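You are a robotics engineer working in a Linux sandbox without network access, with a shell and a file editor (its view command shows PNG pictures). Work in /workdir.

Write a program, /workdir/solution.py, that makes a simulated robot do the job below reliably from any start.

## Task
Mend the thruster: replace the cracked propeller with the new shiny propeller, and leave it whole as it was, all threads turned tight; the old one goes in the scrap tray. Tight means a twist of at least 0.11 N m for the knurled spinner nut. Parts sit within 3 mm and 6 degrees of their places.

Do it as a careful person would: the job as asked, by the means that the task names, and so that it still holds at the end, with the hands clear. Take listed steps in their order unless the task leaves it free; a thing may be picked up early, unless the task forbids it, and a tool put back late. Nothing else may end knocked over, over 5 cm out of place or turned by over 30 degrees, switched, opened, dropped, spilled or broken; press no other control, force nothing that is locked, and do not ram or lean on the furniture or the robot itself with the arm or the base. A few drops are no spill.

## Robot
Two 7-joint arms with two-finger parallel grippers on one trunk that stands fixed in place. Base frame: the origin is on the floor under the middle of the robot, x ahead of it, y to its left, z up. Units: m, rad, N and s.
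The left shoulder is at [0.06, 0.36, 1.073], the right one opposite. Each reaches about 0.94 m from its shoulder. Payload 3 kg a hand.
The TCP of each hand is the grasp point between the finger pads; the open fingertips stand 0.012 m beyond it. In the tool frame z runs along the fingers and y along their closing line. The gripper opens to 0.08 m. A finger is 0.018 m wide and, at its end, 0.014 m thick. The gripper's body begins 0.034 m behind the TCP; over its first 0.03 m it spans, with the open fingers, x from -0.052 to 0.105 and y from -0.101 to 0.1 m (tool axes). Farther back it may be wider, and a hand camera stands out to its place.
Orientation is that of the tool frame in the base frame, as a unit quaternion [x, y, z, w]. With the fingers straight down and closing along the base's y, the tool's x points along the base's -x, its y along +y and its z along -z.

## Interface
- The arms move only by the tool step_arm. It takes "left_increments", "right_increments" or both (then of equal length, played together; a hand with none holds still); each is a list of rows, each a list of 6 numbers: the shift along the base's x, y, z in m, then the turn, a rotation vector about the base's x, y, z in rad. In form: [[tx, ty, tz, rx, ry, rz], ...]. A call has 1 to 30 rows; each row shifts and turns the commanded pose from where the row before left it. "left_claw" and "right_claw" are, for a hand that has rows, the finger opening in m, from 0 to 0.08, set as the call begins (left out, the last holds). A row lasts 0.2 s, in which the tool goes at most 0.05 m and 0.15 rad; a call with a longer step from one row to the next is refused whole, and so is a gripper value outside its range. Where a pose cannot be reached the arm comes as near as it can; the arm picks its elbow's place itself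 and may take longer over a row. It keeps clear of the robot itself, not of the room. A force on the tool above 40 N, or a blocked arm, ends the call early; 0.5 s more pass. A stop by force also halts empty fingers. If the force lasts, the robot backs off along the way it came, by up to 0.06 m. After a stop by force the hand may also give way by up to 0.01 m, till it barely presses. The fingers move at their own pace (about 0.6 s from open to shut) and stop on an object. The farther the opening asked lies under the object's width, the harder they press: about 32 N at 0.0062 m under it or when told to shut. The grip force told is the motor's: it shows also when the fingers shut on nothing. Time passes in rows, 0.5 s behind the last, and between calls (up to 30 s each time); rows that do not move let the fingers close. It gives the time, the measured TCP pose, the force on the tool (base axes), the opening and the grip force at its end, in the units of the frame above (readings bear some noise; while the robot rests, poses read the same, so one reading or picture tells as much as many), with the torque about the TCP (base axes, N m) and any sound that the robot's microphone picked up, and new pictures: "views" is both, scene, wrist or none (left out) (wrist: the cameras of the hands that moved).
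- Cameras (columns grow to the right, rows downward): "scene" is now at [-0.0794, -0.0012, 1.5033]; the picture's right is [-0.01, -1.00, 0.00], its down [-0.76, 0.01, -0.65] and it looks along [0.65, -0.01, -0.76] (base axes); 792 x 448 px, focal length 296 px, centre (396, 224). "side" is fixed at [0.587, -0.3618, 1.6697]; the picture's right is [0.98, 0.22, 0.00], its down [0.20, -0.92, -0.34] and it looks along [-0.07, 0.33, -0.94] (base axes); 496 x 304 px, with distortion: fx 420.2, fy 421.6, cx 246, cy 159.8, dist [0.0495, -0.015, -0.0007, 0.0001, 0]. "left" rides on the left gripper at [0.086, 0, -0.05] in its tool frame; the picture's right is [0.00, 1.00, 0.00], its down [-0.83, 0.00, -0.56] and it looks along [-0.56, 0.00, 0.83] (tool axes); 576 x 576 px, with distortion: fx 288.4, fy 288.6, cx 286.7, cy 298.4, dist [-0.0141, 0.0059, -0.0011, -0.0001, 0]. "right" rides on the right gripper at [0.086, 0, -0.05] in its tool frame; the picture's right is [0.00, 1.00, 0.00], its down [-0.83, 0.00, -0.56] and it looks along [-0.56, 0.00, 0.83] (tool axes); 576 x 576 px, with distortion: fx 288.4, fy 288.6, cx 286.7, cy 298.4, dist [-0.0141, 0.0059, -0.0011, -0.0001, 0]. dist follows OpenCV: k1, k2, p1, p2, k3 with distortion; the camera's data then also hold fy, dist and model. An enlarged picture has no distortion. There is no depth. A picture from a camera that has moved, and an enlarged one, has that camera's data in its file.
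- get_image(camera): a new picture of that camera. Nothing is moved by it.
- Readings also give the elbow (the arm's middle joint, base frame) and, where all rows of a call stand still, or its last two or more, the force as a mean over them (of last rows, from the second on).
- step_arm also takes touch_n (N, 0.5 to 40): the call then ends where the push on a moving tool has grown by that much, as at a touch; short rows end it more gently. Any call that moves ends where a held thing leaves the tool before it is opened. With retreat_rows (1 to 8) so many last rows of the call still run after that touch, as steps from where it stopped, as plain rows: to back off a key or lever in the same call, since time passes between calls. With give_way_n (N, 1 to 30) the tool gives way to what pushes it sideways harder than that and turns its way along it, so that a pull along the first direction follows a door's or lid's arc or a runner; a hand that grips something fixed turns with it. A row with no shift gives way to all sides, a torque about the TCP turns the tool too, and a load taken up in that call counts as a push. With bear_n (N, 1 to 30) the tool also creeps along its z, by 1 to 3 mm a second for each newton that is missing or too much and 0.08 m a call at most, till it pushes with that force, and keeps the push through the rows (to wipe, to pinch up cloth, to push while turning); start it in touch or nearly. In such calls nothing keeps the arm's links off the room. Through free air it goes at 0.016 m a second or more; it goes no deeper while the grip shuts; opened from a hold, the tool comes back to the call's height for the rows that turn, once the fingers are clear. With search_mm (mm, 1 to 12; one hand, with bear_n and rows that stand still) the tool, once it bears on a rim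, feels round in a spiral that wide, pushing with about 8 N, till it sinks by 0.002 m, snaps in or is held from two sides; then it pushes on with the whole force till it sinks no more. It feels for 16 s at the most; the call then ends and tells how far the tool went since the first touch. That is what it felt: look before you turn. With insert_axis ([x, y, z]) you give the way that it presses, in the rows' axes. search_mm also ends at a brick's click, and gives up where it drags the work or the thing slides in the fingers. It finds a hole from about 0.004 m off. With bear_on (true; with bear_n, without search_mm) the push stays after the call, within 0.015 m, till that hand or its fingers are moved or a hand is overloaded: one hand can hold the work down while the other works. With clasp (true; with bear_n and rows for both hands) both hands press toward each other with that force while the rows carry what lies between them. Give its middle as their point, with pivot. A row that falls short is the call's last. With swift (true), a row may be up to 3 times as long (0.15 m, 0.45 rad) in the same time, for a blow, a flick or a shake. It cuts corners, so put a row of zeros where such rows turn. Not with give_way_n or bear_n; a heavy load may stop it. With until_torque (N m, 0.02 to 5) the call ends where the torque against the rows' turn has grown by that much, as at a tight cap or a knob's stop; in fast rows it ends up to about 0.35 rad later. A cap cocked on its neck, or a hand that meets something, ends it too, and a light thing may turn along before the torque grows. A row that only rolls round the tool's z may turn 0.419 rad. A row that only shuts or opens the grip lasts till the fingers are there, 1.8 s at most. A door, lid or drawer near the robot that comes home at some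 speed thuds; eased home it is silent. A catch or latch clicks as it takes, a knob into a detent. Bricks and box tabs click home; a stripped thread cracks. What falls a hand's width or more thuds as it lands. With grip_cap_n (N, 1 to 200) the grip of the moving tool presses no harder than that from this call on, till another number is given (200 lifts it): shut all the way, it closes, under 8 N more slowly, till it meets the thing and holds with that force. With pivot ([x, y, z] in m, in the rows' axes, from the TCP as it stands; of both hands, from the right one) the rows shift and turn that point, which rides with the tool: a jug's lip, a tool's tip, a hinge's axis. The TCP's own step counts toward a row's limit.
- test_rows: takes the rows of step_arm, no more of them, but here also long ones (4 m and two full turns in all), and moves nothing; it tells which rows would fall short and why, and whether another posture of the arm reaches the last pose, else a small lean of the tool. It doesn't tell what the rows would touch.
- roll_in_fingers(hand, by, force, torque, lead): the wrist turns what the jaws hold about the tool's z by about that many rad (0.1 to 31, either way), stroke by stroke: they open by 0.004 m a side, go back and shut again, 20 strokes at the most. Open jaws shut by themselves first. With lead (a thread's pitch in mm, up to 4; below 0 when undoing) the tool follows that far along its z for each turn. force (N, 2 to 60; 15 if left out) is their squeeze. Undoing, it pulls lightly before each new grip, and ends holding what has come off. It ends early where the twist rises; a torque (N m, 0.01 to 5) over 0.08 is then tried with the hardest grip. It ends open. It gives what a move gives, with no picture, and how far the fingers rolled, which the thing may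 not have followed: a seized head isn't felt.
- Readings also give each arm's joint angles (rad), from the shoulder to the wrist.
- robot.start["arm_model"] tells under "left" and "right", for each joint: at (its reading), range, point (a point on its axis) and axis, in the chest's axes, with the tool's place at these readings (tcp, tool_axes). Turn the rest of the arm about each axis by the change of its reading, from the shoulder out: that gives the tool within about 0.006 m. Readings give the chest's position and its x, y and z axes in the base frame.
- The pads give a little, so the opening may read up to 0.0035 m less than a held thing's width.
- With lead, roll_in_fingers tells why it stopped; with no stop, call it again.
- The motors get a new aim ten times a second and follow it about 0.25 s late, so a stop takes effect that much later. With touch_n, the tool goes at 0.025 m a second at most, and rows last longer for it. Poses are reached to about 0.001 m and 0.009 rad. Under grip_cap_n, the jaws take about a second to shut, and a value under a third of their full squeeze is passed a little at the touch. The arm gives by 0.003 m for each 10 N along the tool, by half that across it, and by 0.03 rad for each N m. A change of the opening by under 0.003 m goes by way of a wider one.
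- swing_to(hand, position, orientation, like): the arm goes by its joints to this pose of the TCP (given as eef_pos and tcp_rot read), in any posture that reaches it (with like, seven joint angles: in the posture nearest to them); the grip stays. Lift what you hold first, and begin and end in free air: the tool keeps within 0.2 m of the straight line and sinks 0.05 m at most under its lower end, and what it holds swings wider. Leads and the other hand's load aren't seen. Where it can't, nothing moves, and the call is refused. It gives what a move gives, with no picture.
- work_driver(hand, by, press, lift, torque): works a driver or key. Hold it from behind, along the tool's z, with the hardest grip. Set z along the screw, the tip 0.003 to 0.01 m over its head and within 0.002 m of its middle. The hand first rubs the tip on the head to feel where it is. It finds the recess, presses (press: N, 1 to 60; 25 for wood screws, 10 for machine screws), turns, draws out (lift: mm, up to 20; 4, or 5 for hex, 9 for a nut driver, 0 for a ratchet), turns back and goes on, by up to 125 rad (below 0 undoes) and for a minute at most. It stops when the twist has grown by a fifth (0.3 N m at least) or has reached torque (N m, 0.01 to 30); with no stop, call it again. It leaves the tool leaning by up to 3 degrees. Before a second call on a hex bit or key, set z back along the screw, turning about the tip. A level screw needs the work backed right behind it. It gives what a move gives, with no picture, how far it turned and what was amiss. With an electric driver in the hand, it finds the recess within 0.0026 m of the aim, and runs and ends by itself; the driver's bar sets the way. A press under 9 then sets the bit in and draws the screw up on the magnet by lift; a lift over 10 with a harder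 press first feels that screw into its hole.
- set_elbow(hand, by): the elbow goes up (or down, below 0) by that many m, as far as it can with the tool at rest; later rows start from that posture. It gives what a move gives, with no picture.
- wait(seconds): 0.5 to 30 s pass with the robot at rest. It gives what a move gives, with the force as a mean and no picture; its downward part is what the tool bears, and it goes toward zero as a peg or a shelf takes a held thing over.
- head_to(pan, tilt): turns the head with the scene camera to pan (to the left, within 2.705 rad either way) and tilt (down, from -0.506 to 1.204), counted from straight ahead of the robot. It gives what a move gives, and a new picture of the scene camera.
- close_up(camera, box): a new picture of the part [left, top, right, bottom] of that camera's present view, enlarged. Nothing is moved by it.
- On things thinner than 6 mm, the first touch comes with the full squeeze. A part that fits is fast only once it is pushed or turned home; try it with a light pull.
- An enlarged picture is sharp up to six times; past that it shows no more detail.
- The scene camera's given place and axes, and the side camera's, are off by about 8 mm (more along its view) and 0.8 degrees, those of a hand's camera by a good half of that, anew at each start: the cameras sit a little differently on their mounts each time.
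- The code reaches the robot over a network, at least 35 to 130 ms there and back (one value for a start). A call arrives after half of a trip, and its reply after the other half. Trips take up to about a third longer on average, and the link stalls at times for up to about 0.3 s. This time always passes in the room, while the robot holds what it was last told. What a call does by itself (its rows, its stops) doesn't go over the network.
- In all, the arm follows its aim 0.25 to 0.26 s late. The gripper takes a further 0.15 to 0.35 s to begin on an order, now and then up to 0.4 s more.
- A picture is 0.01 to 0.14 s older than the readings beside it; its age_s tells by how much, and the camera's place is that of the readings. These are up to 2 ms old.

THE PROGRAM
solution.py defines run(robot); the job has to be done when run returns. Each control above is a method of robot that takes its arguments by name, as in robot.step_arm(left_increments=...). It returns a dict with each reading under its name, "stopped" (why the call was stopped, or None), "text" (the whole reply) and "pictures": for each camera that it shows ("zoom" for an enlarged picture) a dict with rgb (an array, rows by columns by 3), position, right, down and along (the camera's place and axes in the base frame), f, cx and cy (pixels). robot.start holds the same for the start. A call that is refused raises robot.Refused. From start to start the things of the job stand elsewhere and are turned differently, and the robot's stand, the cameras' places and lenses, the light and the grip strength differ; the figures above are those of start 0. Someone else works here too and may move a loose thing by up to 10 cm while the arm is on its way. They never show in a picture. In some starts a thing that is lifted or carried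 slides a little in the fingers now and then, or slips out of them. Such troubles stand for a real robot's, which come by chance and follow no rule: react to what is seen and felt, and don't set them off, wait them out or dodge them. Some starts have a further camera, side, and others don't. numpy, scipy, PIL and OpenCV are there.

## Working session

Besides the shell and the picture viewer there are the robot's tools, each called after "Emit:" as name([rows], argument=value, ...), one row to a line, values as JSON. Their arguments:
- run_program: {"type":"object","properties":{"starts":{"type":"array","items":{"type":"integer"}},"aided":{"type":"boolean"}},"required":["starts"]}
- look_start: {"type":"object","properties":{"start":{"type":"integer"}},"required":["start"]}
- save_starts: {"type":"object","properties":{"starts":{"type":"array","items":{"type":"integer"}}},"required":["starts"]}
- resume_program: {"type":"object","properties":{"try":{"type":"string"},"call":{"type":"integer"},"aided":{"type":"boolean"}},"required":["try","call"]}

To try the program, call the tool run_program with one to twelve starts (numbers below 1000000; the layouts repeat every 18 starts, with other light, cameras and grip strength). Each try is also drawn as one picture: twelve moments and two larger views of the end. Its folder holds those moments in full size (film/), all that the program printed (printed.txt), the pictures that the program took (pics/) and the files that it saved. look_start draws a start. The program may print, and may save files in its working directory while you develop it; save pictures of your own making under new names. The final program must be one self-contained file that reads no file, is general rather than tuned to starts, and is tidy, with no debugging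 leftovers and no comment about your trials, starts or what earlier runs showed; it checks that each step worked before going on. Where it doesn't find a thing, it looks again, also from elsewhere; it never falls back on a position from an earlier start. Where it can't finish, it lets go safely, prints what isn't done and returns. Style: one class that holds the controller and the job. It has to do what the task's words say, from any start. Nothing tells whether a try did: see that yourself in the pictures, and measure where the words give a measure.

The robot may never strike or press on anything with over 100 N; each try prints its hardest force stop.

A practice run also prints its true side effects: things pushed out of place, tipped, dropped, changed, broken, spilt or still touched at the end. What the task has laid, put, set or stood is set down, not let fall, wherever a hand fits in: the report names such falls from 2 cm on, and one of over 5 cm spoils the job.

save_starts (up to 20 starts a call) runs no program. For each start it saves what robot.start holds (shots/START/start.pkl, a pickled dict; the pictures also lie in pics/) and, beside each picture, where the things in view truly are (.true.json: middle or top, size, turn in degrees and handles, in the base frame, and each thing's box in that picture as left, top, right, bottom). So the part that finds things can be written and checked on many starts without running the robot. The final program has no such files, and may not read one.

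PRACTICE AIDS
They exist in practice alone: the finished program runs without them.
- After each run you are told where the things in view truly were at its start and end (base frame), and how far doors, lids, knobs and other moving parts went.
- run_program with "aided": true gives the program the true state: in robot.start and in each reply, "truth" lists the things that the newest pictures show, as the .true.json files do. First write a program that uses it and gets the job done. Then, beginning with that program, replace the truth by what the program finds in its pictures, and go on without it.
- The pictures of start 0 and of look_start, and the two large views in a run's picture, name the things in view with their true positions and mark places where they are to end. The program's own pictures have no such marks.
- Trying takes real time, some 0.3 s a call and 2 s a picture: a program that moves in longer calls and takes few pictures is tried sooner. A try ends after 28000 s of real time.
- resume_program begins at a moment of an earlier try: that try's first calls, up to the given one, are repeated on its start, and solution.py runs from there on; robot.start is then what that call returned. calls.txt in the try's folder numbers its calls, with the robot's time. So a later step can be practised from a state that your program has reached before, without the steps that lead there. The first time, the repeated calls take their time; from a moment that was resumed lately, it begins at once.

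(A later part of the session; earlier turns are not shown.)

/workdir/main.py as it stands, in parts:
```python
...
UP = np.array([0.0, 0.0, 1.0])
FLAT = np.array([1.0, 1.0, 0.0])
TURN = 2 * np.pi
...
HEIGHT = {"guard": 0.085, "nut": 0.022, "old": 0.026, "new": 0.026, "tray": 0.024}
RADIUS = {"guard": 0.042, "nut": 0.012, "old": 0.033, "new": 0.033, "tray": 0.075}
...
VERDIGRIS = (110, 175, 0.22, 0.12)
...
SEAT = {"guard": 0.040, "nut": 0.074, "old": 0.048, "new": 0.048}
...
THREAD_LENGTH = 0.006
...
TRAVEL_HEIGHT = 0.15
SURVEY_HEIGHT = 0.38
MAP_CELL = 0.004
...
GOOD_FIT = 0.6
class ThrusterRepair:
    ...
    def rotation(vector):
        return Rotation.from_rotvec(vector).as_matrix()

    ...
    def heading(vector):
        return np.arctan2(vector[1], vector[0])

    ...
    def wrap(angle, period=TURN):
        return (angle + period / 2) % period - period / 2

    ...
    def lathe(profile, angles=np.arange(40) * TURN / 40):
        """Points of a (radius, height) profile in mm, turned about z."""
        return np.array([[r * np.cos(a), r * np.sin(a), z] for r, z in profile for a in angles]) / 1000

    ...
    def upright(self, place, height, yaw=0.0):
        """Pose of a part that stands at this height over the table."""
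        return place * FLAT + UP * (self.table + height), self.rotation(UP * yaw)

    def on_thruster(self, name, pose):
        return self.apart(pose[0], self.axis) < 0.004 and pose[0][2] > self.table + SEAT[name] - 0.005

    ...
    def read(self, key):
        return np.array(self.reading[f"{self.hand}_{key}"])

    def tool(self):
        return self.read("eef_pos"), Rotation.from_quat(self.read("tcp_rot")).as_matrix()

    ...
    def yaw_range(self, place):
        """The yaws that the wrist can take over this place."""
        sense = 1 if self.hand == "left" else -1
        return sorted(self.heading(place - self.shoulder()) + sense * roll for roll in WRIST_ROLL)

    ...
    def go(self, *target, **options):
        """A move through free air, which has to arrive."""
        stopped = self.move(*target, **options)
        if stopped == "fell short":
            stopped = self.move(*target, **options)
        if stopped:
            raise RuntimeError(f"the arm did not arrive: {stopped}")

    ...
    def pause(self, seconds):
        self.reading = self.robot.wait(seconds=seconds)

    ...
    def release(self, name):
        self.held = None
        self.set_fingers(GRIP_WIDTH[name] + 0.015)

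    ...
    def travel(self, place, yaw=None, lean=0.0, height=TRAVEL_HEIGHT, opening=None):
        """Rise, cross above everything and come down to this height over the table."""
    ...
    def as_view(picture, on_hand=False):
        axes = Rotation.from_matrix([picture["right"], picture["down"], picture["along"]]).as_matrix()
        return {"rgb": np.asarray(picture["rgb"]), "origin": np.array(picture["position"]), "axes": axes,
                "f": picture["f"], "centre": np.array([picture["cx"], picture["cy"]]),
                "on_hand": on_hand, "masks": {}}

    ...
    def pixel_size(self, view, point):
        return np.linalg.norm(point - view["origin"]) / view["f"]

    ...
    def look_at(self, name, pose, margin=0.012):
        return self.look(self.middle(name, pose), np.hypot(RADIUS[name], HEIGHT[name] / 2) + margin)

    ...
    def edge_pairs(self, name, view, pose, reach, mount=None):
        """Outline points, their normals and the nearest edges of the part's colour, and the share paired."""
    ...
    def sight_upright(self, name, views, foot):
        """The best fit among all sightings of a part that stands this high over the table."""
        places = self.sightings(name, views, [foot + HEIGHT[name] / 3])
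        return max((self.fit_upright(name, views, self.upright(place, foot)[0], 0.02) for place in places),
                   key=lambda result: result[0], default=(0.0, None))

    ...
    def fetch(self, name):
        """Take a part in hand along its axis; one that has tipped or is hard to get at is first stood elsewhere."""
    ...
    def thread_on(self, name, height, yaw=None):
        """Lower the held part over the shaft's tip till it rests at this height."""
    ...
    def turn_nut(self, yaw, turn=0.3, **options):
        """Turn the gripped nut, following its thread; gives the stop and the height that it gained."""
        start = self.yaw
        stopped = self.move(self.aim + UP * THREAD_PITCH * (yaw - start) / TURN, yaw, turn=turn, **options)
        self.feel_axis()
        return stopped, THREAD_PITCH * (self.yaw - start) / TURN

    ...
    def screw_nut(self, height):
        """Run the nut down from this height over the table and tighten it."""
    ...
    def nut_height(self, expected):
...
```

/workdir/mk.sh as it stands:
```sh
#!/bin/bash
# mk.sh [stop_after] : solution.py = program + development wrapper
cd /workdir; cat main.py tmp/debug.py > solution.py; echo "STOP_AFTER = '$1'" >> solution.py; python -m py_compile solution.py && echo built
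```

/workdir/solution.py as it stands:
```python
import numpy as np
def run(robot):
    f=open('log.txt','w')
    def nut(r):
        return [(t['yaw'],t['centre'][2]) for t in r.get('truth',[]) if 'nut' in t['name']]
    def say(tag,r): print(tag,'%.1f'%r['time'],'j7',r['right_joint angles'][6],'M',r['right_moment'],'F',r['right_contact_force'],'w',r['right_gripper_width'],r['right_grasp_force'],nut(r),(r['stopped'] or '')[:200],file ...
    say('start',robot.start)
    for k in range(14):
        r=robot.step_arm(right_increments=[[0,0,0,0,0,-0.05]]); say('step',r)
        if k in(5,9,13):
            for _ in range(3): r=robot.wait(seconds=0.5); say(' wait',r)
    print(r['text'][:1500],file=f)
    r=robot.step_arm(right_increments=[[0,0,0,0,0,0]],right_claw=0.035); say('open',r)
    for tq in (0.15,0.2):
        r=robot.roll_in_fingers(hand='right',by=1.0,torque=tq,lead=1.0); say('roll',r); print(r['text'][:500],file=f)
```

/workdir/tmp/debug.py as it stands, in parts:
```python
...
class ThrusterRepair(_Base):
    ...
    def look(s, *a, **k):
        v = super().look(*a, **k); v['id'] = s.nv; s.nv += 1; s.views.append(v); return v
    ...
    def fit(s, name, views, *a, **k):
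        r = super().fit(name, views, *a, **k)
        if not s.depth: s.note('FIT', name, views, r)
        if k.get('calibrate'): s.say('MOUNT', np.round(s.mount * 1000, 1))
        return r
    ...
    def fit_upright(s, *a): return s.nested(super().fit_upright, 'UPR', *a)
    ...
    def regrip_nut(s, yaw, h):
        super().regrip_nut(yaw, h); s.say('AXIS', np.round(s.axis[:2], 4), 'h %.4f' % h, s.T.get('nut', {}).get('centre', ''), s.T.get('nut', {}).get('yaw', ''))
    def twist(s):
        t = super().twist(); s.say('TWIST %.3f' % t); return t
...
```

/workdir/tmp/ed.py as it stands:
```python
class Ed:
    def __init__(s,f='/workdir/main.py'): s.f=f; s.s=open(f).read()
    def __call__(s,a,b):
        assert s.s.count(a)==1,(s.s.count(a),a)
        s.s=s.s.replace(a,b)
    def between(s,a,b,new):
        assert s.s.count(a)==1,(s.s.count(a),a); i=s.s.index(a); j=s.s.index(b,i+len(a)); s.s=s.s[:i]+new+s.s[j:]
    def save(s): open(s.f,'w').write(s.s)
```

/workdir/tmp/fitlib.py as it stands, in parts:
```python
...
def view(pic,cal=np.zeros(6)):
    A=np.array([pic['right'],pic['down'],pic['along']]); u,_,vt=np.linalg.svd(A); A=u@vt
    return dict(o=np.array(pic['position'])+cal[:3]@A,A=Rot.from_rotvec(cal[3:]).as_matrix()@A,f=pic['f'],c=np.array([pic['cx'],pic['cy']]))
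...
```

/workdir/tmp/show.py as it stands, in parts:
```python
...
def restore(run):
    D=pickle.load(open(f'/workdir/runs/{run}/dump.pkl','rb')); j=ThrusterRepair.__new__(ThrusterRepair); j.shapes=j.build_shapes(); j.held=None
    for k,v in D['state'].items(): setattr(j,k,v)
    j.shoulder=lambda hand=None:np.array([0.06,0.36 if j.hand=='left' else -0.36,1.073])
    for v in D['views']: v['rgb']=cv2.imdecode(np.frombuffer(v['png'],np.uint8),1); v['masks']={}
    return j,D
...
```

```bash
cd /workdir; cat > tmp/e2.py <<'EOF'
import sys; sys.path.insert(0,'/workdir/tmp')
from ed import Ed
e=Ed()
e.between('VERDIGRIS = ','# The thruster: heights','''VERDIGRIS = (110, 182, 0.17, 0.12)
COLOURS = {
    "guard": [(11, 33, 0.48, 0.07)],
    "nut": [(-20, 11, 0.38, 0.07)],
    "old": [(10, 110, 0.2, 0.04), VERDIGRIS],
    "new": [(30, 65, 0.38, 0.07), (40, 70, 0.15, 0.9)],
    "tray": [(205, 245, 0.38, 0.07)],
}

''')
e('''        return {"rgb": np.asarray(picture["rgb"]), "origin": np.array(picture["position"]), "axes": axes,
                "f": picture["f"], "centre": np.array([picture["cx"], picture["cy"]]),
                "on_hand": on_hand, "masks": {}}
''','''        return {"rgb": np.asarray(picture["rgb"]), "origin": np.array(picture["position"]), "axes": axes,
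                "f": picture["f"], "centre": np.array([picture["cx"], picture["cy"]]),
                "cast": ThrusterRepair.colour_cast(picture["rgb"]), "on_hand": on_hand, "masks": {}}

    @staticmethod
    def colour_cast(rgb):
        """The colour that grey has in a wide picture, most of which is grey."""
        pixels = np.asarray(rgb, np.float32)[::3, ::3].reshape(-1, 3) + 1
        return np.median(pixels / pixels[:, [1]], axis=0)
''')
e('''        return self.as_view(reply["pictures"]["zoom"], on_hand=not scene)
''','''        view = self.as_view(reply["pictures"]["zoom"], on_hand=not scene)
        return view if target is None else dict(view, cast=wide["cast"])
''')
e('''cv2.GaussianBlur(view["rgb"].astype(np.float32) / 255, (0, 0), 0.7)''','''cv2.GaussianBlur(view["rgb"] / (255 * view["cast"]), (0, 0), 0.7)''')
e('''            views.append(self.look())
        return views
''','''            views.append(self.look())
        self.eye["cast"] = views[0]["cast"]
        return views
''')
# yaw winding
e('''        self.take_pose_as_aim(0.0)

    def take_pose_as_aim(self, near_yaw):
        self.aim, self.aim_axes = self.tool()
        closing = self.aim_axes[:, 1]
        self.yaw = near_yaw + self.wrap(self.heading(closing) - TURN / 4 - near_yaw)
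''','''        self.take_pose_as_aim()

    def take_pose_as_aim(self):
        self.aim, self.aim_axes = self.tool()
        middle = np.mean(self.yaw_range(self.aim))
        self.yaw = middle + self.wrap(self.heading(self.aim_axes[:, 1]) - TURN / 4 - middle)
''')
e('self.take_pose_as_aim((self.yaw + yaw) / 2)','self.take_pose_as_aim()')
e('self.take_pose_as_aim(self.yaw)','self.take_pose_as_aim()')
e('''        self.go(place * FLAT + UP * max(level, self.aim[2]), yaw, lean, opening=opening)
''','''        self.go(place * FLAT + UP * level, yaw, lean, opening=opening)
''')
e('''    def free_spot(self, name):''','''    def go_to_look(self, place, yaw, height=TRAVEL_HEIGHT):
        """For a picture it is enough to come as near as the arm can."""
        try:
            self.travel(place, yaw, height=height, opening=0.08)
        except RuntimeError as trouble:
            print(f"Looking from where the arm is: {trouble}")
        self.pause(0.5)

    def free_spot(self, name):''')
e('''            self.travel(place, yaw, height=SURVEY_HEIGHT, opening=0.08)
            self.pause(0.5)
''','''            self.go_to_look(place, yaw, SURVEY_HEIGHT)
''')
e('''            self.travel(place, yaw, opening=0.08)
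            self.pause(0.5)
''','''            self.go_to_look(place, yaw)
''')
e('''            self.travel(self.axis, yaw, height=TRAVEL_HEIGHT + 0.015)
            self.pause(0.5)
            near.append(self.look_at("guard", guard, 0.01))
        for reach in (0.02, 0.005):
            score, guard = self.fit("guard", far + near, guard, (0.01, 0.01, 0, 0.2), reach, calibrate=True)
        if score < GOOD_FIT:
            raise RuntimeError("the pictures of the guard do not agree")
''','''            self.go_to_look(self.axis, yaw, TRAVEL_HEIGHT + 0.025)
            near.append(self.look_at("guard", guard, 0.015))
        guard = self.calibrate(far + near, guard)
''')
e('''    def survey(self):''','''    def calibrate(self, views, guard):
        """Find the hand camera's true mount and the guard's pose, with which all views agree."""
        sight = guard[0] - views[0]["origin"]
        guesses = [sight * share for share in (0, -0.03, 0.03, -0.06, 0.06)]
        trials = []
        for guess in guesses + list(0.008 * np.vstack([np.eye(3), -np.eye(3)])):
            self.mount, pose = np.zeros(6), (guard[0] + guess, guard[1])
            for reach in (0.02, 0.005):
                score, pose = self.fit("guard", views, pose, (0.01, 0.01, 0, 0.2), reach, calibrate=True)
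            trials.append((score, pose, self.mount))
            if score > GOOD_FIT + 0.2:
                break
        score, pose, self.mount = max(trials, key=lambda trial: trial[0])
        if score < GOOD_FIT:
            raise RuntimeError("the pictures of the guard do not agree")
        return pose

    def survey(self):''')
e('''            layers.append(cv2.GaussianBlur(np.min(plans, axis=0), (0, 0), 0.6 * RADIUS[name] / MAP_CELL))
''','''            core, round_it = (cv2.GaussianBlur(np.min(plans, axis=0), (0, 0), share * RADIUS[name] / MAP_CELL)
                              for share in (0.6, 1.8))
            layers.append(core - 1.5 * round_it)
''')
e('& (density > 0.1)','& (density > 0.06)')
# nut
e.between('''    def screw_nut(self, height):''','''    def nut_height(self''','''    def screw_nut(self, height):
        """Run the nut down from this height over the table and tighten it."""
        low, high = self.yaw_range(self.axis)
        for _ in range(14):
            self.regrip_nut(high, height)
            stopped, gained = self.turn_nut(low, until_torque=0.1)
            height += gained
            if stopped or height < SEAT["nut"]:
                height = max(self.nut_height(), SEAT["nut"])
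                if height < SEAT["nut"] + 0.0015 and self.tighten_nut(high):
                    return
        raise RuntimeError("the nut does not run down its thread")

''')
e.between('''    def nut_height(self''','''    # ------------------------------------------------------------------ the job''','''    def nut_height(self):
        """How high over the table the nut's foot is seen on the shaft."""
        self.release("nut")
        self.pause(0.5)
        pose = self.poses["nut"]
        score, seen = self.fit("nut", [self.look_at("nut", pose)], pose, (0.0002, 0.004, 0, 0))
        if score < GOOD_FIT - 0.1:
            self.poses["nut"] = self.upright(self.axis, 0.0)
            raise RuntimeError("the nut is not on the shaft")
        return seen[0][2] - self.table

    def tighten_nut(self, yaw):
        """Turn on by small steps till the twist is felt over several of them."""
        self.regrip_nut(yaw, SEAT["nut"])
        twists = []
        for _ in range(36):
            self.turn_nut(self.yaw - 0.06)
            twists.append(self.read("moment")[2])
            if sum(twists[-5:]) / 5 > FIRM_TWIST:
                return True
        return np.mean(twists[-16:]) > TIGHT_TWIST

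''')
e('''TIGHT = 0.15                # twist that has to be felt; the job asks for 0.11 N m
''','''FIRM_TWIST = 0.19           # the twist aimed at
TIGHT_TWIST = 0.135         # enough where the pads slip before that; the job asks for 0.11 N m
''')
e('''        start = SEAT["nut"] + THREAD_LENGTH
        self.fetch("nut")
        self.thread_on("nut", start)
        self.regrip_nut(self.yaw_range(self.axis)[1], start)
        self.screw_nut(start)
''','''        if not self.on_thruster("nut", self.poses["nut"]):
            self.fetch("nut")
            self.thread_on("nut", SEAT["nut"] + THREAD_LENGTH)
            self.poses["nut"] = self.upright(self.axis, SEAT["nut"] + THREAD_LENGTH)
        self.screw_nut(self.poses["nut"][0][2] - self.table)
''')
e.save()
d=Ed('/workdir/tmp/debug.py')
d.between('    def twist(s):','    def attempt','')
d.save()
s=Ed('/workdir/tmp/show.py')
s("""v['masks']={}
""","""v['masks']={}
    if 'cast' not in D['views'][0]:
        c=j.colour_cast([v for v in D['views'] if v['on_hand']][0]['rgb'])
        for v in D['views']: v['cast']=c if v['on_hand'] else j.colour_cast(D['views'][2]['rgb'])
""")
s.save()
EOF
python tmp/e2.py && ./mk.sh; cat tmp/off.py; cat > tmp/ev.py <<'EOF'
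from show import *
import sys
# re-run inspections offline: right and wrong ones
for r in sys.argv[1:]:
    j,D=restore(r); right={};wrong={}; seen=set()
    for tag,name,ids,score,pose,mount,T in D['fits']:
        if not tag.startswith('UPR') or len(ids)!=2 or T is None or (name,tuple(ids)) in seen: continue
        V=[D['views'][i] for i in ids]
        if j.pixel_size(V[0],pose[0])>0.0008: continue
        seen.add((name,tuple(ids))); j.mount=mount
        ok=np.linalg.norm(j.middle(name,pose)-T['centre'])<0.012
        if not ok and len(wrong.get(name,[]))>5: continue
        s,p=j.fit_upright(name,V,pose[0] if ok else j.middle(name,pose)-UP*HEIGHT[name]/2,0.01,0.15)
        (right if ok else wrong).setdefault(name,[]).append(round(float(s),2))
    print(r,right,'WRONG',wrong)
EOF
cd tmp; python ev.py 016_start{0,1,2,3,4,5,6,7,9,10,11} 015_start{0,9,13} | sed "s/'//g"
```

```text
built
# offline test of spot_work on saved starts, with close_up faked by enlarging the saved picture
import sys,pickle,json,time; sys.path.insert(0,'/workdir')
from main import *
class Fake:
    Refused=ValueError
    def __init__(s,k): s.start=pickle.load(open(f'/workdir/shots/{k}/start.pkl','rb'))
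    def close_up(s,camera,box):
        p=dict(s.start['pictures'][camera]); l,t,r,b=box; z=448/(b-t)
        p['rgb']=cv2.resize(p['rgb'][t:b,l:r],None,fx=z,fy=z,interpolation=cv2.INTER_CUBIC); p['f']*=z; p['cx']=(p['cx']-l+.5)*z-.5; p['cy']=(p['cy']-t+.5)*z-.5
        return {'pictures':{'zoom':p}}
for k in range(18):
    j=ThrusterRepair(Fake(k)); t=time.time(); ok=j.spot_work()
    T={}
    for cam in('scene','side','left','right'):
        d=json.load(open(f'/workdir/shots/{k}/pics/000_{cam}.true.json')); d=d if isinstance(d,list) else d['things']; T.update({x['name'].split()[0]:x for x in d if 'centre' in x})
    print(k,ok,j.table and round(j.table,3),{n:np.round((j.middle(n,p)-T[{'tray':'scrap','guard':'duct','new':'shiny'}[n]]['centre'])*1000) for n,p in j.poses.items()},round(time.time()-t))
016_start0 {tray: [0.73, 0.74], old: [0.74], new: [0.94], nut: [1.0, 1.0, 1.0, 1.0]} WRONG {nut: [0.0, 0.0, 0.0]}
016_start1 {tray: [0.91, 0.9], old: [0.76], new: [0.95], nut: [1.0, 1.0, 1.0, 1.0]} WRONG {nut: [0.0, 0.0, 0.0]}
016_start2 {tray: [0.64, 0.64], old: [0.79], new: [0.96], nut: [1.0, 0.93, 0.92, 0.93]} WRONG {nut: [0.0, 0.0, 0.0]}
016_start3 {tray: [0.7, 0.89], old: [0.68], new: [0.98, 0.94], nut: [1.0, 0.94, 0.93, 0.94]} WRONG {nut: [0.0, 0.0, 0.0]}
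016_start4 {nut: [1.0, 1.0, 1.0], tray: [0.59, 0.87], old: [0.83], new: [0.95]} WRONG {nut: [0.0]}
016_start5 {nut: [1.0, 1.0, 1.0, 1.0, 1.0, 1.0, 1.0, 1.0], tray: [0.81, 0.86, 0.9, 0.91, 0.9, 0.85, 0.88], old: [0.61, 0.64, 0.6, 0.64, 0.58, 0.57], new: [0.95]} WRONG {nut: [0.0, 0.0, 0.0], old: [0.1, 0.14, 0.11, 0.27, 0.15, 0.08]}
016_start6 {tray: [0.66, 0.69], old: [0.73], new: [0.96], nut: [1.0, 0.97, 0.97, 0.96]} WRONG {nut: [0.0, 0.0, 0.0]}
016_start7 {tray: [0.85, 0.75], old: [0.74], new: [0.95], nut: [1.0, 0.97]} WRONG {nut: [0.0]}
016_start9 {tray: [0.53, 0.49], old: [0.76], new: [0.91], nut: [1.0, 0.99, 0.99, 1.0]} WRONG {nut: [0.0, 0.0, 0.0]}
016_start10 {tray: [0.76, 0.78, 0.92, 0.98, 0.87, 0.76], old: [0.69, 0.72, 0.74, 0.82, 0.7, 0.65, 0.65]} WRONG {old: [0.13, 0.1, 0.2, 0.23, 0.19, 0.07]}
016_start11 {tray: [0.74, 0.61], old: [0.72], new: [0.96], nut: [1.0, 1.0, 0.98, 0.98]} WRONG {nut: [0.0, 0.0, 0.0]}
015_start0 {tray: [0.64, 0.95, 0.66, 0.76, 0.69, 0.78, 0.68], old: [0.75, 0.75, 0.77, 0.72, 0.73, 0.74, 0.72]} WRONG {old: [0.21, 0.98, 0.16, 0.18, 0.16, 0.98]}
015_start9 {tray: [0.79, 0.41, 0.67, 0.6, 0.63, 0.62, 0.69, 0.66, 0.5], old: [0.75, 0.69, 0.71, 0.7, 0.74]} WRONG {old: [0.26, 0.94, 0.19, 0.16, 0.16, 0.93]}
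015_start13 {tray: [0.75, 0.72, 0.61, 0.69, 0.88], old: [0.59, 0.64, 0.69, 0.69], new: [0.93], nut: [1.0], guard: [0.91]} WRONG {old: [0.12, 0.18, 0.09, 0.15, 0.07, 0.2]}
```

```bash
cd /workdir; grep -h "UPR.* tray" runs/016_start9/log.txt runs/016_start4/log.txt runs/016_start2/log.txt | cut -c1-120 | awk '$5+0>0' | head -20; python tmp/show.py 500 3 016_start9:11,12:m 016_start2:11:m 016_start9:11,12 016_start2:11
```

```text
   0.0 UPR(0s) tray [0] 0.99 [0.393  0.3915 0.7399] tilt 0 yaw 17 err [-2.  12.5 -0.1] dyaw -0 ttilt 0
  35.0 UPR(0s) tray [3, 4] 1.00 [0.3932 0.3796 0.7379] tilt 0 yaw 17 err [-1.8  0.6 -2.1] dyaw -0 ttilt 0
 199.1 UPR(0s) tray [11, 12] 0.69 [0.3938 0.3789 0.7391] tilt 1 yaw 16 err [-1.1 -0.1 -0.9] dyaw -1 ttilt 0
 233.7 UPR(0s) tray [15, 16] 0.55 [0.3938 0.3792 0.7389] tilt 2 yaw 16 err [-1.4 -0.1 -1.1] dyaw -1 ttilt 0
   0.0 UPR(0s) tray [0] 0.89 [0.5357 0.0507 0.746 ] tilt 0 yaw 143 err [-4.3 -0.3  6. ] dyaw -0 ttilt 0
  34.7 UPR(0s) tray [3, 4] 0.98 [0.5396 0.0501 0.7401] tilt 0 yaw 143 err [-0.4 -0.9  0.1] dyaw -0 ttilt 0
 222.4 UPR(0s) tray [16, 17] 0.64 [0.54   0.0506 0.7391] tilt 1 yaw 143 err [ 0.1 -0.5 -0.9] dyaw -0 ttilt 0
 259.1 UPR(0s) tray [20, 21] 0.88 [0.5396 0.0502 0.7404] tilt 1 yaw 143 err [-0.5 -0.9  0.4] dyaw -0 ttilt 0
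   0.0 UPR(0s) tray [0] 0.97 [0.5316 0.0703 0.7554] tilt 0 yaw 127 err [ 6.6 11.3 15.4] dyaw -0 ttilt 0
  34.6 UPR(0s) tray [3, 4] 1.00 [0.5239 0.0575 0.7406] tilt 0 yaw 127 err [-1.1 -1.5  0.6] dyaw -0 ttilt 0
 186.7 UPR(0s) tray [11, 12] 0.69 [0.5248 0.0585 0.7393] tilt 1 yaw 127 err [-0.1 -0.5 -0.7] dyaw -0 ttilt 0
 220.0 UPR(0s) tray [15, 16] 0.69 [0.5249 0.0591 0.7389] tilt 1 yaw 127 err [ 0.1 -1.1 -1.1] dyaw -0 ttilt 0
```

View /workdir/tmp/sheet.png

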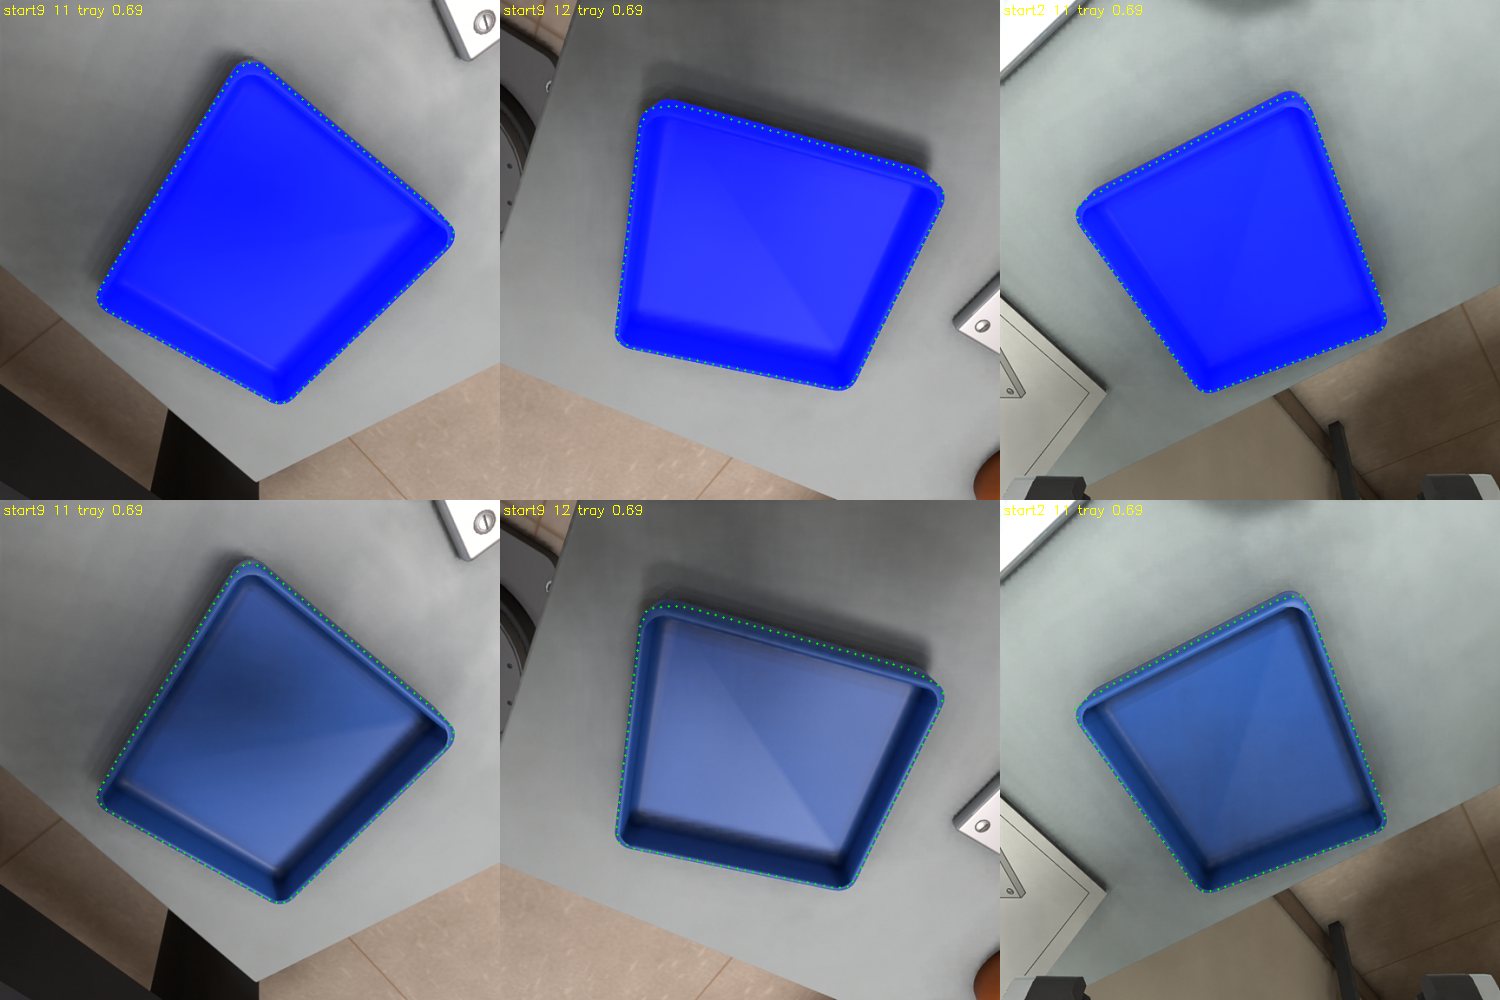

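```bash
cd /workdir; cat > tmp/tr2.py <<'EOF'
from show import *
from scipy.optimize import minimize
C=[]
for r in ['016_start9','016_start2','016_start4','016_start6','016_start1']:
    j,D=restore(r)
    for tag,name,ids,score,pose,mount,T in D['fits']:
        if name=='tray' and len(ids)==2 and ids[0]>8: C.append((j,[D['views'][i] for i in ids],(pose[0]*FLAT+UP*0.74,j.rotation(UP*j.heading(pose[1][:,0]))),mount)); break
def shape(p):
    ring=j.lathe([(1000,0)],np.arange(80)*TURN/80); sq=ring/np.linalg.norm(ring,p[5],axis=1)[:,None]
    return [np.vstack([sq*[p[0]/1e3,p[1]/1e3,0],sq*[p[2]/1e3,p[3]/1e3,0]+p[4]/1e3*UP])]
for p in ([54.6,50,57.5,52.5,23,20],[57.5,52.5,57.5,52.5,23,20],[57,52,57.5,52.5,23,20],[57,52,57.5,52.5,24,20],[57.5,52.5,57.5,52.5,24,16],[57.5,52.5,57.5,52.5,23,24],[58,53,58,53,23,20]):
    S=[]
    for j,V,pose,m in C:
        j.mount=m; j.shapes['tray']=shape(p); s,q=j.fit('tray',V,pose,(0.02,0.01,0.15,0.4)); S.append((round(float(s),2),round(float(q[0][2]-.74)*1e3,1)))
    print(p,S)
EOF
cd tmp; python tr2.py
```

```text
[54.6, 50, 57.5, 52.5, 23, 20] [(0.51, -0.9), (0.74, 0.3), (0.58, -0.8), (0.6, -0.7), (0.91, 1.0)]
[57.5, 52.5, 57.5, 52.5, 23, 20] [(0.91, 1.0), (0.64, 2.6), (0.86, 1.0), (0.91, 0.3), (0.91, 0.6)]
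[57, 52, 57.5, 52.5, 23, 20] [(0.92, 0.3), (0.91, 1.8), (0.92, 0.3), (0.86, -0.5), (0.92, 0.9)]
[57, 52, 57.5, 52.5, 24, 20] [(0.88, -0.7), (0.82, 1.1), (0.88, -0.6), (0.87, -1.4), (0.93, -0.2)]
[57.5, 52.5, 57.5, 52.5, 24, 16] [(0.85, 0.0), (0.66, 1.6), (0.86, 0.2), (0.83, -0.5), (0.88, -0.4)]
[57.5, 52.5, 57.5, 52.5, 23, 24] [(0.96, 0.9), (0.59, 2.7), (0.84, 1.0), (0.92, 0.3), (0.91, 0.6)]
[58, 53, 58, 53, 23, 20] [(0.71, 1.0), (0.68, 0.7), (0.65, 1.1), (0.85, 0.3), (0.64, 0.9)]
```

```bash
cd /workdir; cat > tmp/e3.py <<'EOF'
import sys; sys.path.insert(0,'/workdir/tmp')
from ed import Ed
e=Ed()
e('square * [0.0546, 0.05, 0]','square * [0.057, 0.052, 0]')
e('''        return np.mean([self.edge_pairs(name, view, found, 0.0007)[4] for view in views]), found''',
'''        slack = max(0.0007, RADIUS[name] / 36)
        return np.mean([self.edge_pairs(name, view, found, slack)[4] for view in views]), found''')
e.save()
EOF
python tmp/e3.py; cd tmp; python off.py | cut -c1-130; python ev.py 016_start{5,9,10} 015_start13 | sed "s/'//g"; cat > ev2.py <<'EOF'
from show import *
import sys,time
for r in sys.argv[1:]:
    j,D=restore(r); V=D['views']; far=V[3:5]; j.table_top0=j.table_top
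    if r!='016_start8':
        T=[f for f in D['fits'] if f[1]=='guard' and len(f[2])==6][0][6]
    else: far=V[3:5]; T=D['T']['guard']
    tt=j.table_top; j.table_top=None; j.mount=np.zeros(6); s,g=j.sight_upright('guard',far,0.04); t=time.time()
    try: g2=j.calibrate(V[3:9],g); print(r,'far %.2f'%s,np.round((j.middle('guard',g)-T['centre'])*1e3),'cal',np.round((j.middle('guard',g2)-T['centre'])*1e3,1),'%.2f'%j.fit('guard',V[3:9],g2,(.001,.001,0,.01))[0],'%.1fs'%(time.time()-t))
    except RuntimeError as e: print(r,e)
EOF
python ev2.py 016_start{0,1,2,3,4,5,6,7,8,9,10,11}
```

```text
0 True 0.746 {'tray': array([29., 11.,  6.]), 'guard': array([43.,  9., -5.]), 'new': array([31., -0.,  5.])} 1
1 True 0.746 {'tray': array([10.,  6.,  6.]), 'guard': array([ 21.,   4., -10.]), 'new': array([23., -4., -1.])} 2
2 True 0.736 {'tray': array([26., 15., -4.]), 'guard': array([18., 14.,  2.]), 'new': array([33.,  5., -7.])} 2
3 True 0.746 {'tray': array([-14.,   2.,   6.]), 'guard': array([-23.,   1.,  12.]), 'new': array([-3.,  4.,  2.])} 1
4 True 0.727 {'tray': array([ 15.,   3., -13.]), 'guard': array([ 12.,   0., -13.]), 'new': array([ 19.,   3., -17.])} 1
5 True 0.744 {'tray': array([6., 2., 4.]), 'guard': array([ 17.,   0., -10.]), 'new': array([19., -1., -6.])} 1
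6 True 0.729 {'tray': array([ 21., -11., -11.]), 'guard': array([ 17., -12.,  -9.]), 'new': array([ 18., -11., -13.])} 1
7 True 0.721 {'tray': array([  9.,  27., -19.]), 'guard': array([  3.,  24., -15.]), 'new': array([ 12.,  19., -24.])} 1
8 True 0.733 {'tray': array([-3., 22., -7.]), 'guard': array([ 10.,  19., -24.]), 'new': array([  1.,  14., -13.])} 1
9 True 0.719 {'tray': array([ 13.,  25., -21.]), 'guard': array([ 32.,  36., -39.]), 'new': array([ 29.,  39., -27.])} 1
10 True 0.736 {'tray': array([24., 14., -4.]), 'guard': array([ 37.,  15., -18.]), 'new': array([29., 13., -7.])} 1
11 True 0.729 {'tray': array([  1.,  14., -11.]), 'guard': array([ 11.,  15., -21.]), 'new': array([ 14.,   9., -19.])} 1
12 True 0.737 {'tray': array([ 6.,  0., -3.]), 'guard': array([ 19.,  -1., -17.]), 'new': array([12.,  1., -5.])} 1
13 True 0.735 {'tray': array([ 5.,  8., -5.]), 'guard': array([ 18.,   7., -18.]), 'new': array([ 20.,   3., -15.])} 1
14 True 0.72 {'tray': array([ 17.,   6., -20.]), 'guard': array([ 12.,   6., -19.]), 'new': array([ 23.,  10., -25.])} 1
15 True 0.716 {'tray': array([ 13.,  -2., -24.]), 'guard': array([ 13.,  -1., -22.]), 'new': array([ 26.,  -0., -33.])} 1
16 True 0.714 {'tray': array([ 10.,   9., -26.]), 'guard': array([ 28.,   9., -46.]), 'new': array([ 11.,  10., -34.])} 1
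17 True 0.738 {'tray': array([ 8.,  2., -2.]), 'guard': array([1., 1., 4.]), 'new': array([ 9., -5., -8.])} 1
016_start5 {nut: [1.0, 1.0, 1.0, 1.0, 1.0, 1.0, 1.0, 1.0], tray: [1.0, 0.98, 1.0, 1.0, 1.0, 1.0, 1.0], old: [0.86, 0.86, 0.85, 0.81, 0.84, 0.83], new: [0.95]} WRONG {nut: [0.0, 0.0, 0.0], old: [0.15, 0.17, 0.15, 0.29, 0.19, 0.11]}
016_start9 {tray: [1.0, 1.0], old: [0.87], new: [0.93], nut: [1.0, 0.99, 0.99, 1.0]} WRONG {nut: [0.0, 0.0, 0.0]}
016_start10 {tray: [1.0, 1.0, 1.0, 1.0, 0.98, 0.94], old: [0.86, 0.87, 0.88, 0.89, 0.87, 0.85, 0.84]} WRONG {old: [0.15, 0.11, 0.25, 0.28, 0.23, 0.1]}
015_start13 {tray: [0.94, 0.94, 0.94, 0.94, 0.94], old: [0.82, 0.84, 0.84, 0.86], new: [0.96], nut: [1.0], guard: [0.99]} WRONG {old: [0.15, 0.2, 0.14, 0.19, 0.08, 0.23]}
016_start0 far 0.89 [-2.  6. -8.] cal [ 0.4  0.5 -3.9] 0.87 1.0s
016_start1 far 0.88 [-6. -2.  3.] cal [ 0.1 -0.   6.5] 0.89 1.2s
016_start2 far 0.88 [ 11.   1. -14.] cal [-0.5 -0.8 -8.5] 0.87 0.9s
016_start3 far 0.84 [1. 8. 3.] cal [0.3 0.8 4.2] 0.88 0.9s
016_start4 far 0.88 [ 4. -3. -3.] cal [-0.6 -0.6 -3.5] 0.89 0.8s
016_start5 far 0.84 [-4. -1. -5.] cal [-0.9  0.1 -1.2] 0.84 0.8s
016_start6 far 0.86 [ 6.  2. -9.] cal [ 1.   0.1 -5.7] 0.88 0.8s
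016_start7 far 0.86 [-0.  5. -1.] cal [ 0.4 -0.6  4.6] 0.88 0.9s
016_start8 far 0.86 [  9.  -7. -10.] cal [ 0.4  0.2 -5.3] 0.89 1.4s
016_start9 far 0.87 [ 2.  6. -2.] cal [-0.8  0.2  2.8] 0.88 0.9s
016_start10 far 0.84 [ 1.  2. -9.] cal [ 0.9 -0.1 -5.2] 0.87 0.9s
016_start11 far 0.83 [  2.   1. -11.] cal [ 0.9  0.5 -7.8] 0.88 0.9s
```

```bash
cd /workdir; ./mk.sh; for s in 4 5; do echo == $s; grep -m1 -B3 -A22 "TROUBLE the nut slipped" runs/016_start$s/log.txt | grep -v "m1 " | cut -c1-140 | head -16; done; grep -h "search_mm" runs/016_start*/log.txt | cut -c1-400 | head -8
```

```text
built
== 4
 176.5 FIT nut [10] 0.69 [ 0.7682 -0.2104  0.8377] tilt 2 yaw -110 err [-0.3 -0.3  0.7] dyaw -0 ttilt 0
 181.7  m21 [ 0.7714 -0.2103  0.7742] y-259 F [0 0 0] M 0.01 w 0.0 {'touch_n': 3} the force on the tool changed by as much as was  
 184.3 TROUBLE the nut slipped out of the fingers
 185.5  m2 [ 0.771  -0.2113  0.8092] y-259 F [ 0  0 -1] M -0.03 w 0.0   
 187.2  m5 [ 0.7699 -0.2111  0.8895] y-259 F [0 1 0] M 0.02 w 0.0   
 192.3  m9 [ 0.7706 -0.2107  0.89  ] y32 F [1 0 0] M 0.0 w 0.0799   
 193.4 UPR(0s) nut [11, 12] 1.00 [ 0.7709 -0.2101  0.7417] tilt 1 yaw -0 err [-0.1 -0.3  1.7] dyaw 0 ttilt 0
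 196.6  m5 [ 0.7712 -0.211   0.7854] y40 F [1 0 0] M -0.01 w 0.0429   
 198.2 FIT nut [13] 1.00 [ 0.7707 -0.2104  0.7414] tilt 1 yaw -0 err [-0.4 -0.6  1.4] dyaw -0 ttilt 0
 200.2  m6 [ 0.7707 -0.2117  0.7544] y40 F [0 1 0] M 0.0 w 0.0429 {'touch_n': 6}  
 201.8 FIT nut [14] 1.00 [ 0.7707 -0.2102  0.7411] tilt 1 yaw -0 err [-0.4 -0.4  1.1] dyaw 0 ttilt 0
 205.4 SPOT nut [ 0.769 -0.211  0.   ]
 208.2 FIT nut [15] 0.85 [ 0.7694 -0.2111  0.755 ] tilt 3 yaw -0 err [-0.9 -0.5  1. ] dyaw -0 ttilt 1
 211.0  m4 [ 0.7681 -0.2122  0.7541] y40 F [0 0 0] M 0.01 w 0.0217 {'touch_n': 3} the force on the tool changed by as much as was  
 213.3  m2 [ 0.7666 -0.2131  0.7892] y40 F [0 0 0] M 0.01 w 0.0381   
 213.3 STEP scrap_old_propeller table 0.7404 axis [ 0.67154471 -0.03498119  0.        ]
== 5
 160.1 SPOT nut [ 0.66 -0.19  0.  ]
 163.3  m9 [ 0.6597 -0.1913  0.8507] y-217 F [ 1  0 -1] M 0.02 w 0.0   
 165.8 TROUBLE the nut slipped out of the fingers
 166.6  m2 [ 0.6597 -0.1915  0.851 ] y-217 F [-1  0  0] M 0.02 w 0.0  the held thing left the tool; the commanded pose 
 167.5  m2 [ 0.66   -0.191   0.8897] y-217 F [ 1  0 -1] M 0.01 w 0.0   
 172.2  m9 [ 0.6599 -0.1901  0.8901] y74 F [ 1  0 -1] M 0.02 w 0.08   
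 173.2 UPR(0s) nut [10, 11] 0.00 [ 0.6604 -0.1902  0.7405] tilt 0 yaw 0 err [-63.6 -50.2   0.5] dyaw -0 ttilt 0
 173.2 TIP(0s) nut [10, 11] 0.00 [ 0.6526 -0.1902  0.7437] tilt 45 yaw 0 err [-63.6 -50.2   0.5] dyaw -0 ttilt 0
 176.3  m12 [ 0.6602 -0.1898  1.121 ] y75 F [ 0  0 -1] M 0.02 w 0.08   
 178.2  m6 [ 0.4984 -0.1765  1.1203] y30 F [0 0 0] M -0.03 w 0.08   
 180.6  m4 [ 0.44   -0.0732  1.1197] y30 F [ 1  0 -1] M 0.01 w 0.08   
 183.9  m8 [ 0.7206 -0.1413  1.1214] y30 F [-1  1  0] M -0.03 w 0.08   
 185.6  m6 [ 0.72   -0.1399  0.8915] y30 F [0 0 0] M -0.01 w 0.08   
 187.7  m2 [ 0.7199 -0.1408  0.9112] y30 F [ 0  0 -1] M 0.0 w 0.08   
 190.1  m9 [ 0.72   -0.1415  0.9112] y-261 F [ 0 -1  1] M 0.03 w 0.08   
 191.2 UPR(0s) nut [14, 15] 1.00 [ 0.7235 -0.1403  0.7411] tilt 2 yaw -0 err [-0.5 -0.7  1.1] dyaw -0 ttilt 0
 301.8  m3 [ 0.6711 -0.0357  0.8163] y75 F [ 1 -1  1] M 0.02 w 0.0174 {'bear_n': 8, 'search_mm': 4} it sank and bears again, or is held from two sid ['the right tool went since the first touch: [-0.0006, -0.0004, -0.0001]', 'stopped in row 3 (right hand): it sank and bears again, or is held from two sides; the commanded pose is now the measured one']
 275.6  m3 [0.637  0.0006 0.8157] y10 F [-1 -2  1] M 0.0 w 0.0175 {'bear_n': 8, 'search_mm': 4} it sank and bears again, or is held from two sid ['the right tool went since the first touch: [0.0004, 0.0003, 0.0]', 'stopped in row 3 (right hand): it sank and bears again, or is held from two sides; the commanded pose is now the measured one']
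 286.1  m3 [ 0.6367 -0.      0.8156] y-226 F [0 1 0] M 0.01 w 0.0174 {'bear_n': 8, 'search_mm': 4} it sank and bears again, or is held from two sid ['the right tool went since the first touch: [-0.0001, -0.0004, -0.0347]', 'stopped in row 3 (right hand): it sank and bears again, or is held from two sides; the commanded pose is now the measured one']
 277.9  m3 [0.5496 0.4495 0.8158] y2 F [-1  0  0] M 0.02 w 0.0167 {'bear_n': 8, 'search_mm': 4} it sank and bears again, or is held from two sid ['the left tool went since the first touch: [-0.0008, 0.0002, -0.0342]', 'stopped in row 3 (left hand): it sank and bears again, or is held from two sides; the commanded pose is now the measured one']
 319.1  m3 [0.5497 0.4503 0.8331] y-59 F [-1 -1  1] M -0.01 w 0.0218 {'bear_n': 8, 'search_mm': 4} it sank and bears again, or is held from two sid ['the left tool went since the first touch: [-0.0005, 0.0007, -0.0001]', 'stopped in row 3 (left hand): it sank and bears again, or is held from two sides; the commanded pose is now the measured one']
```

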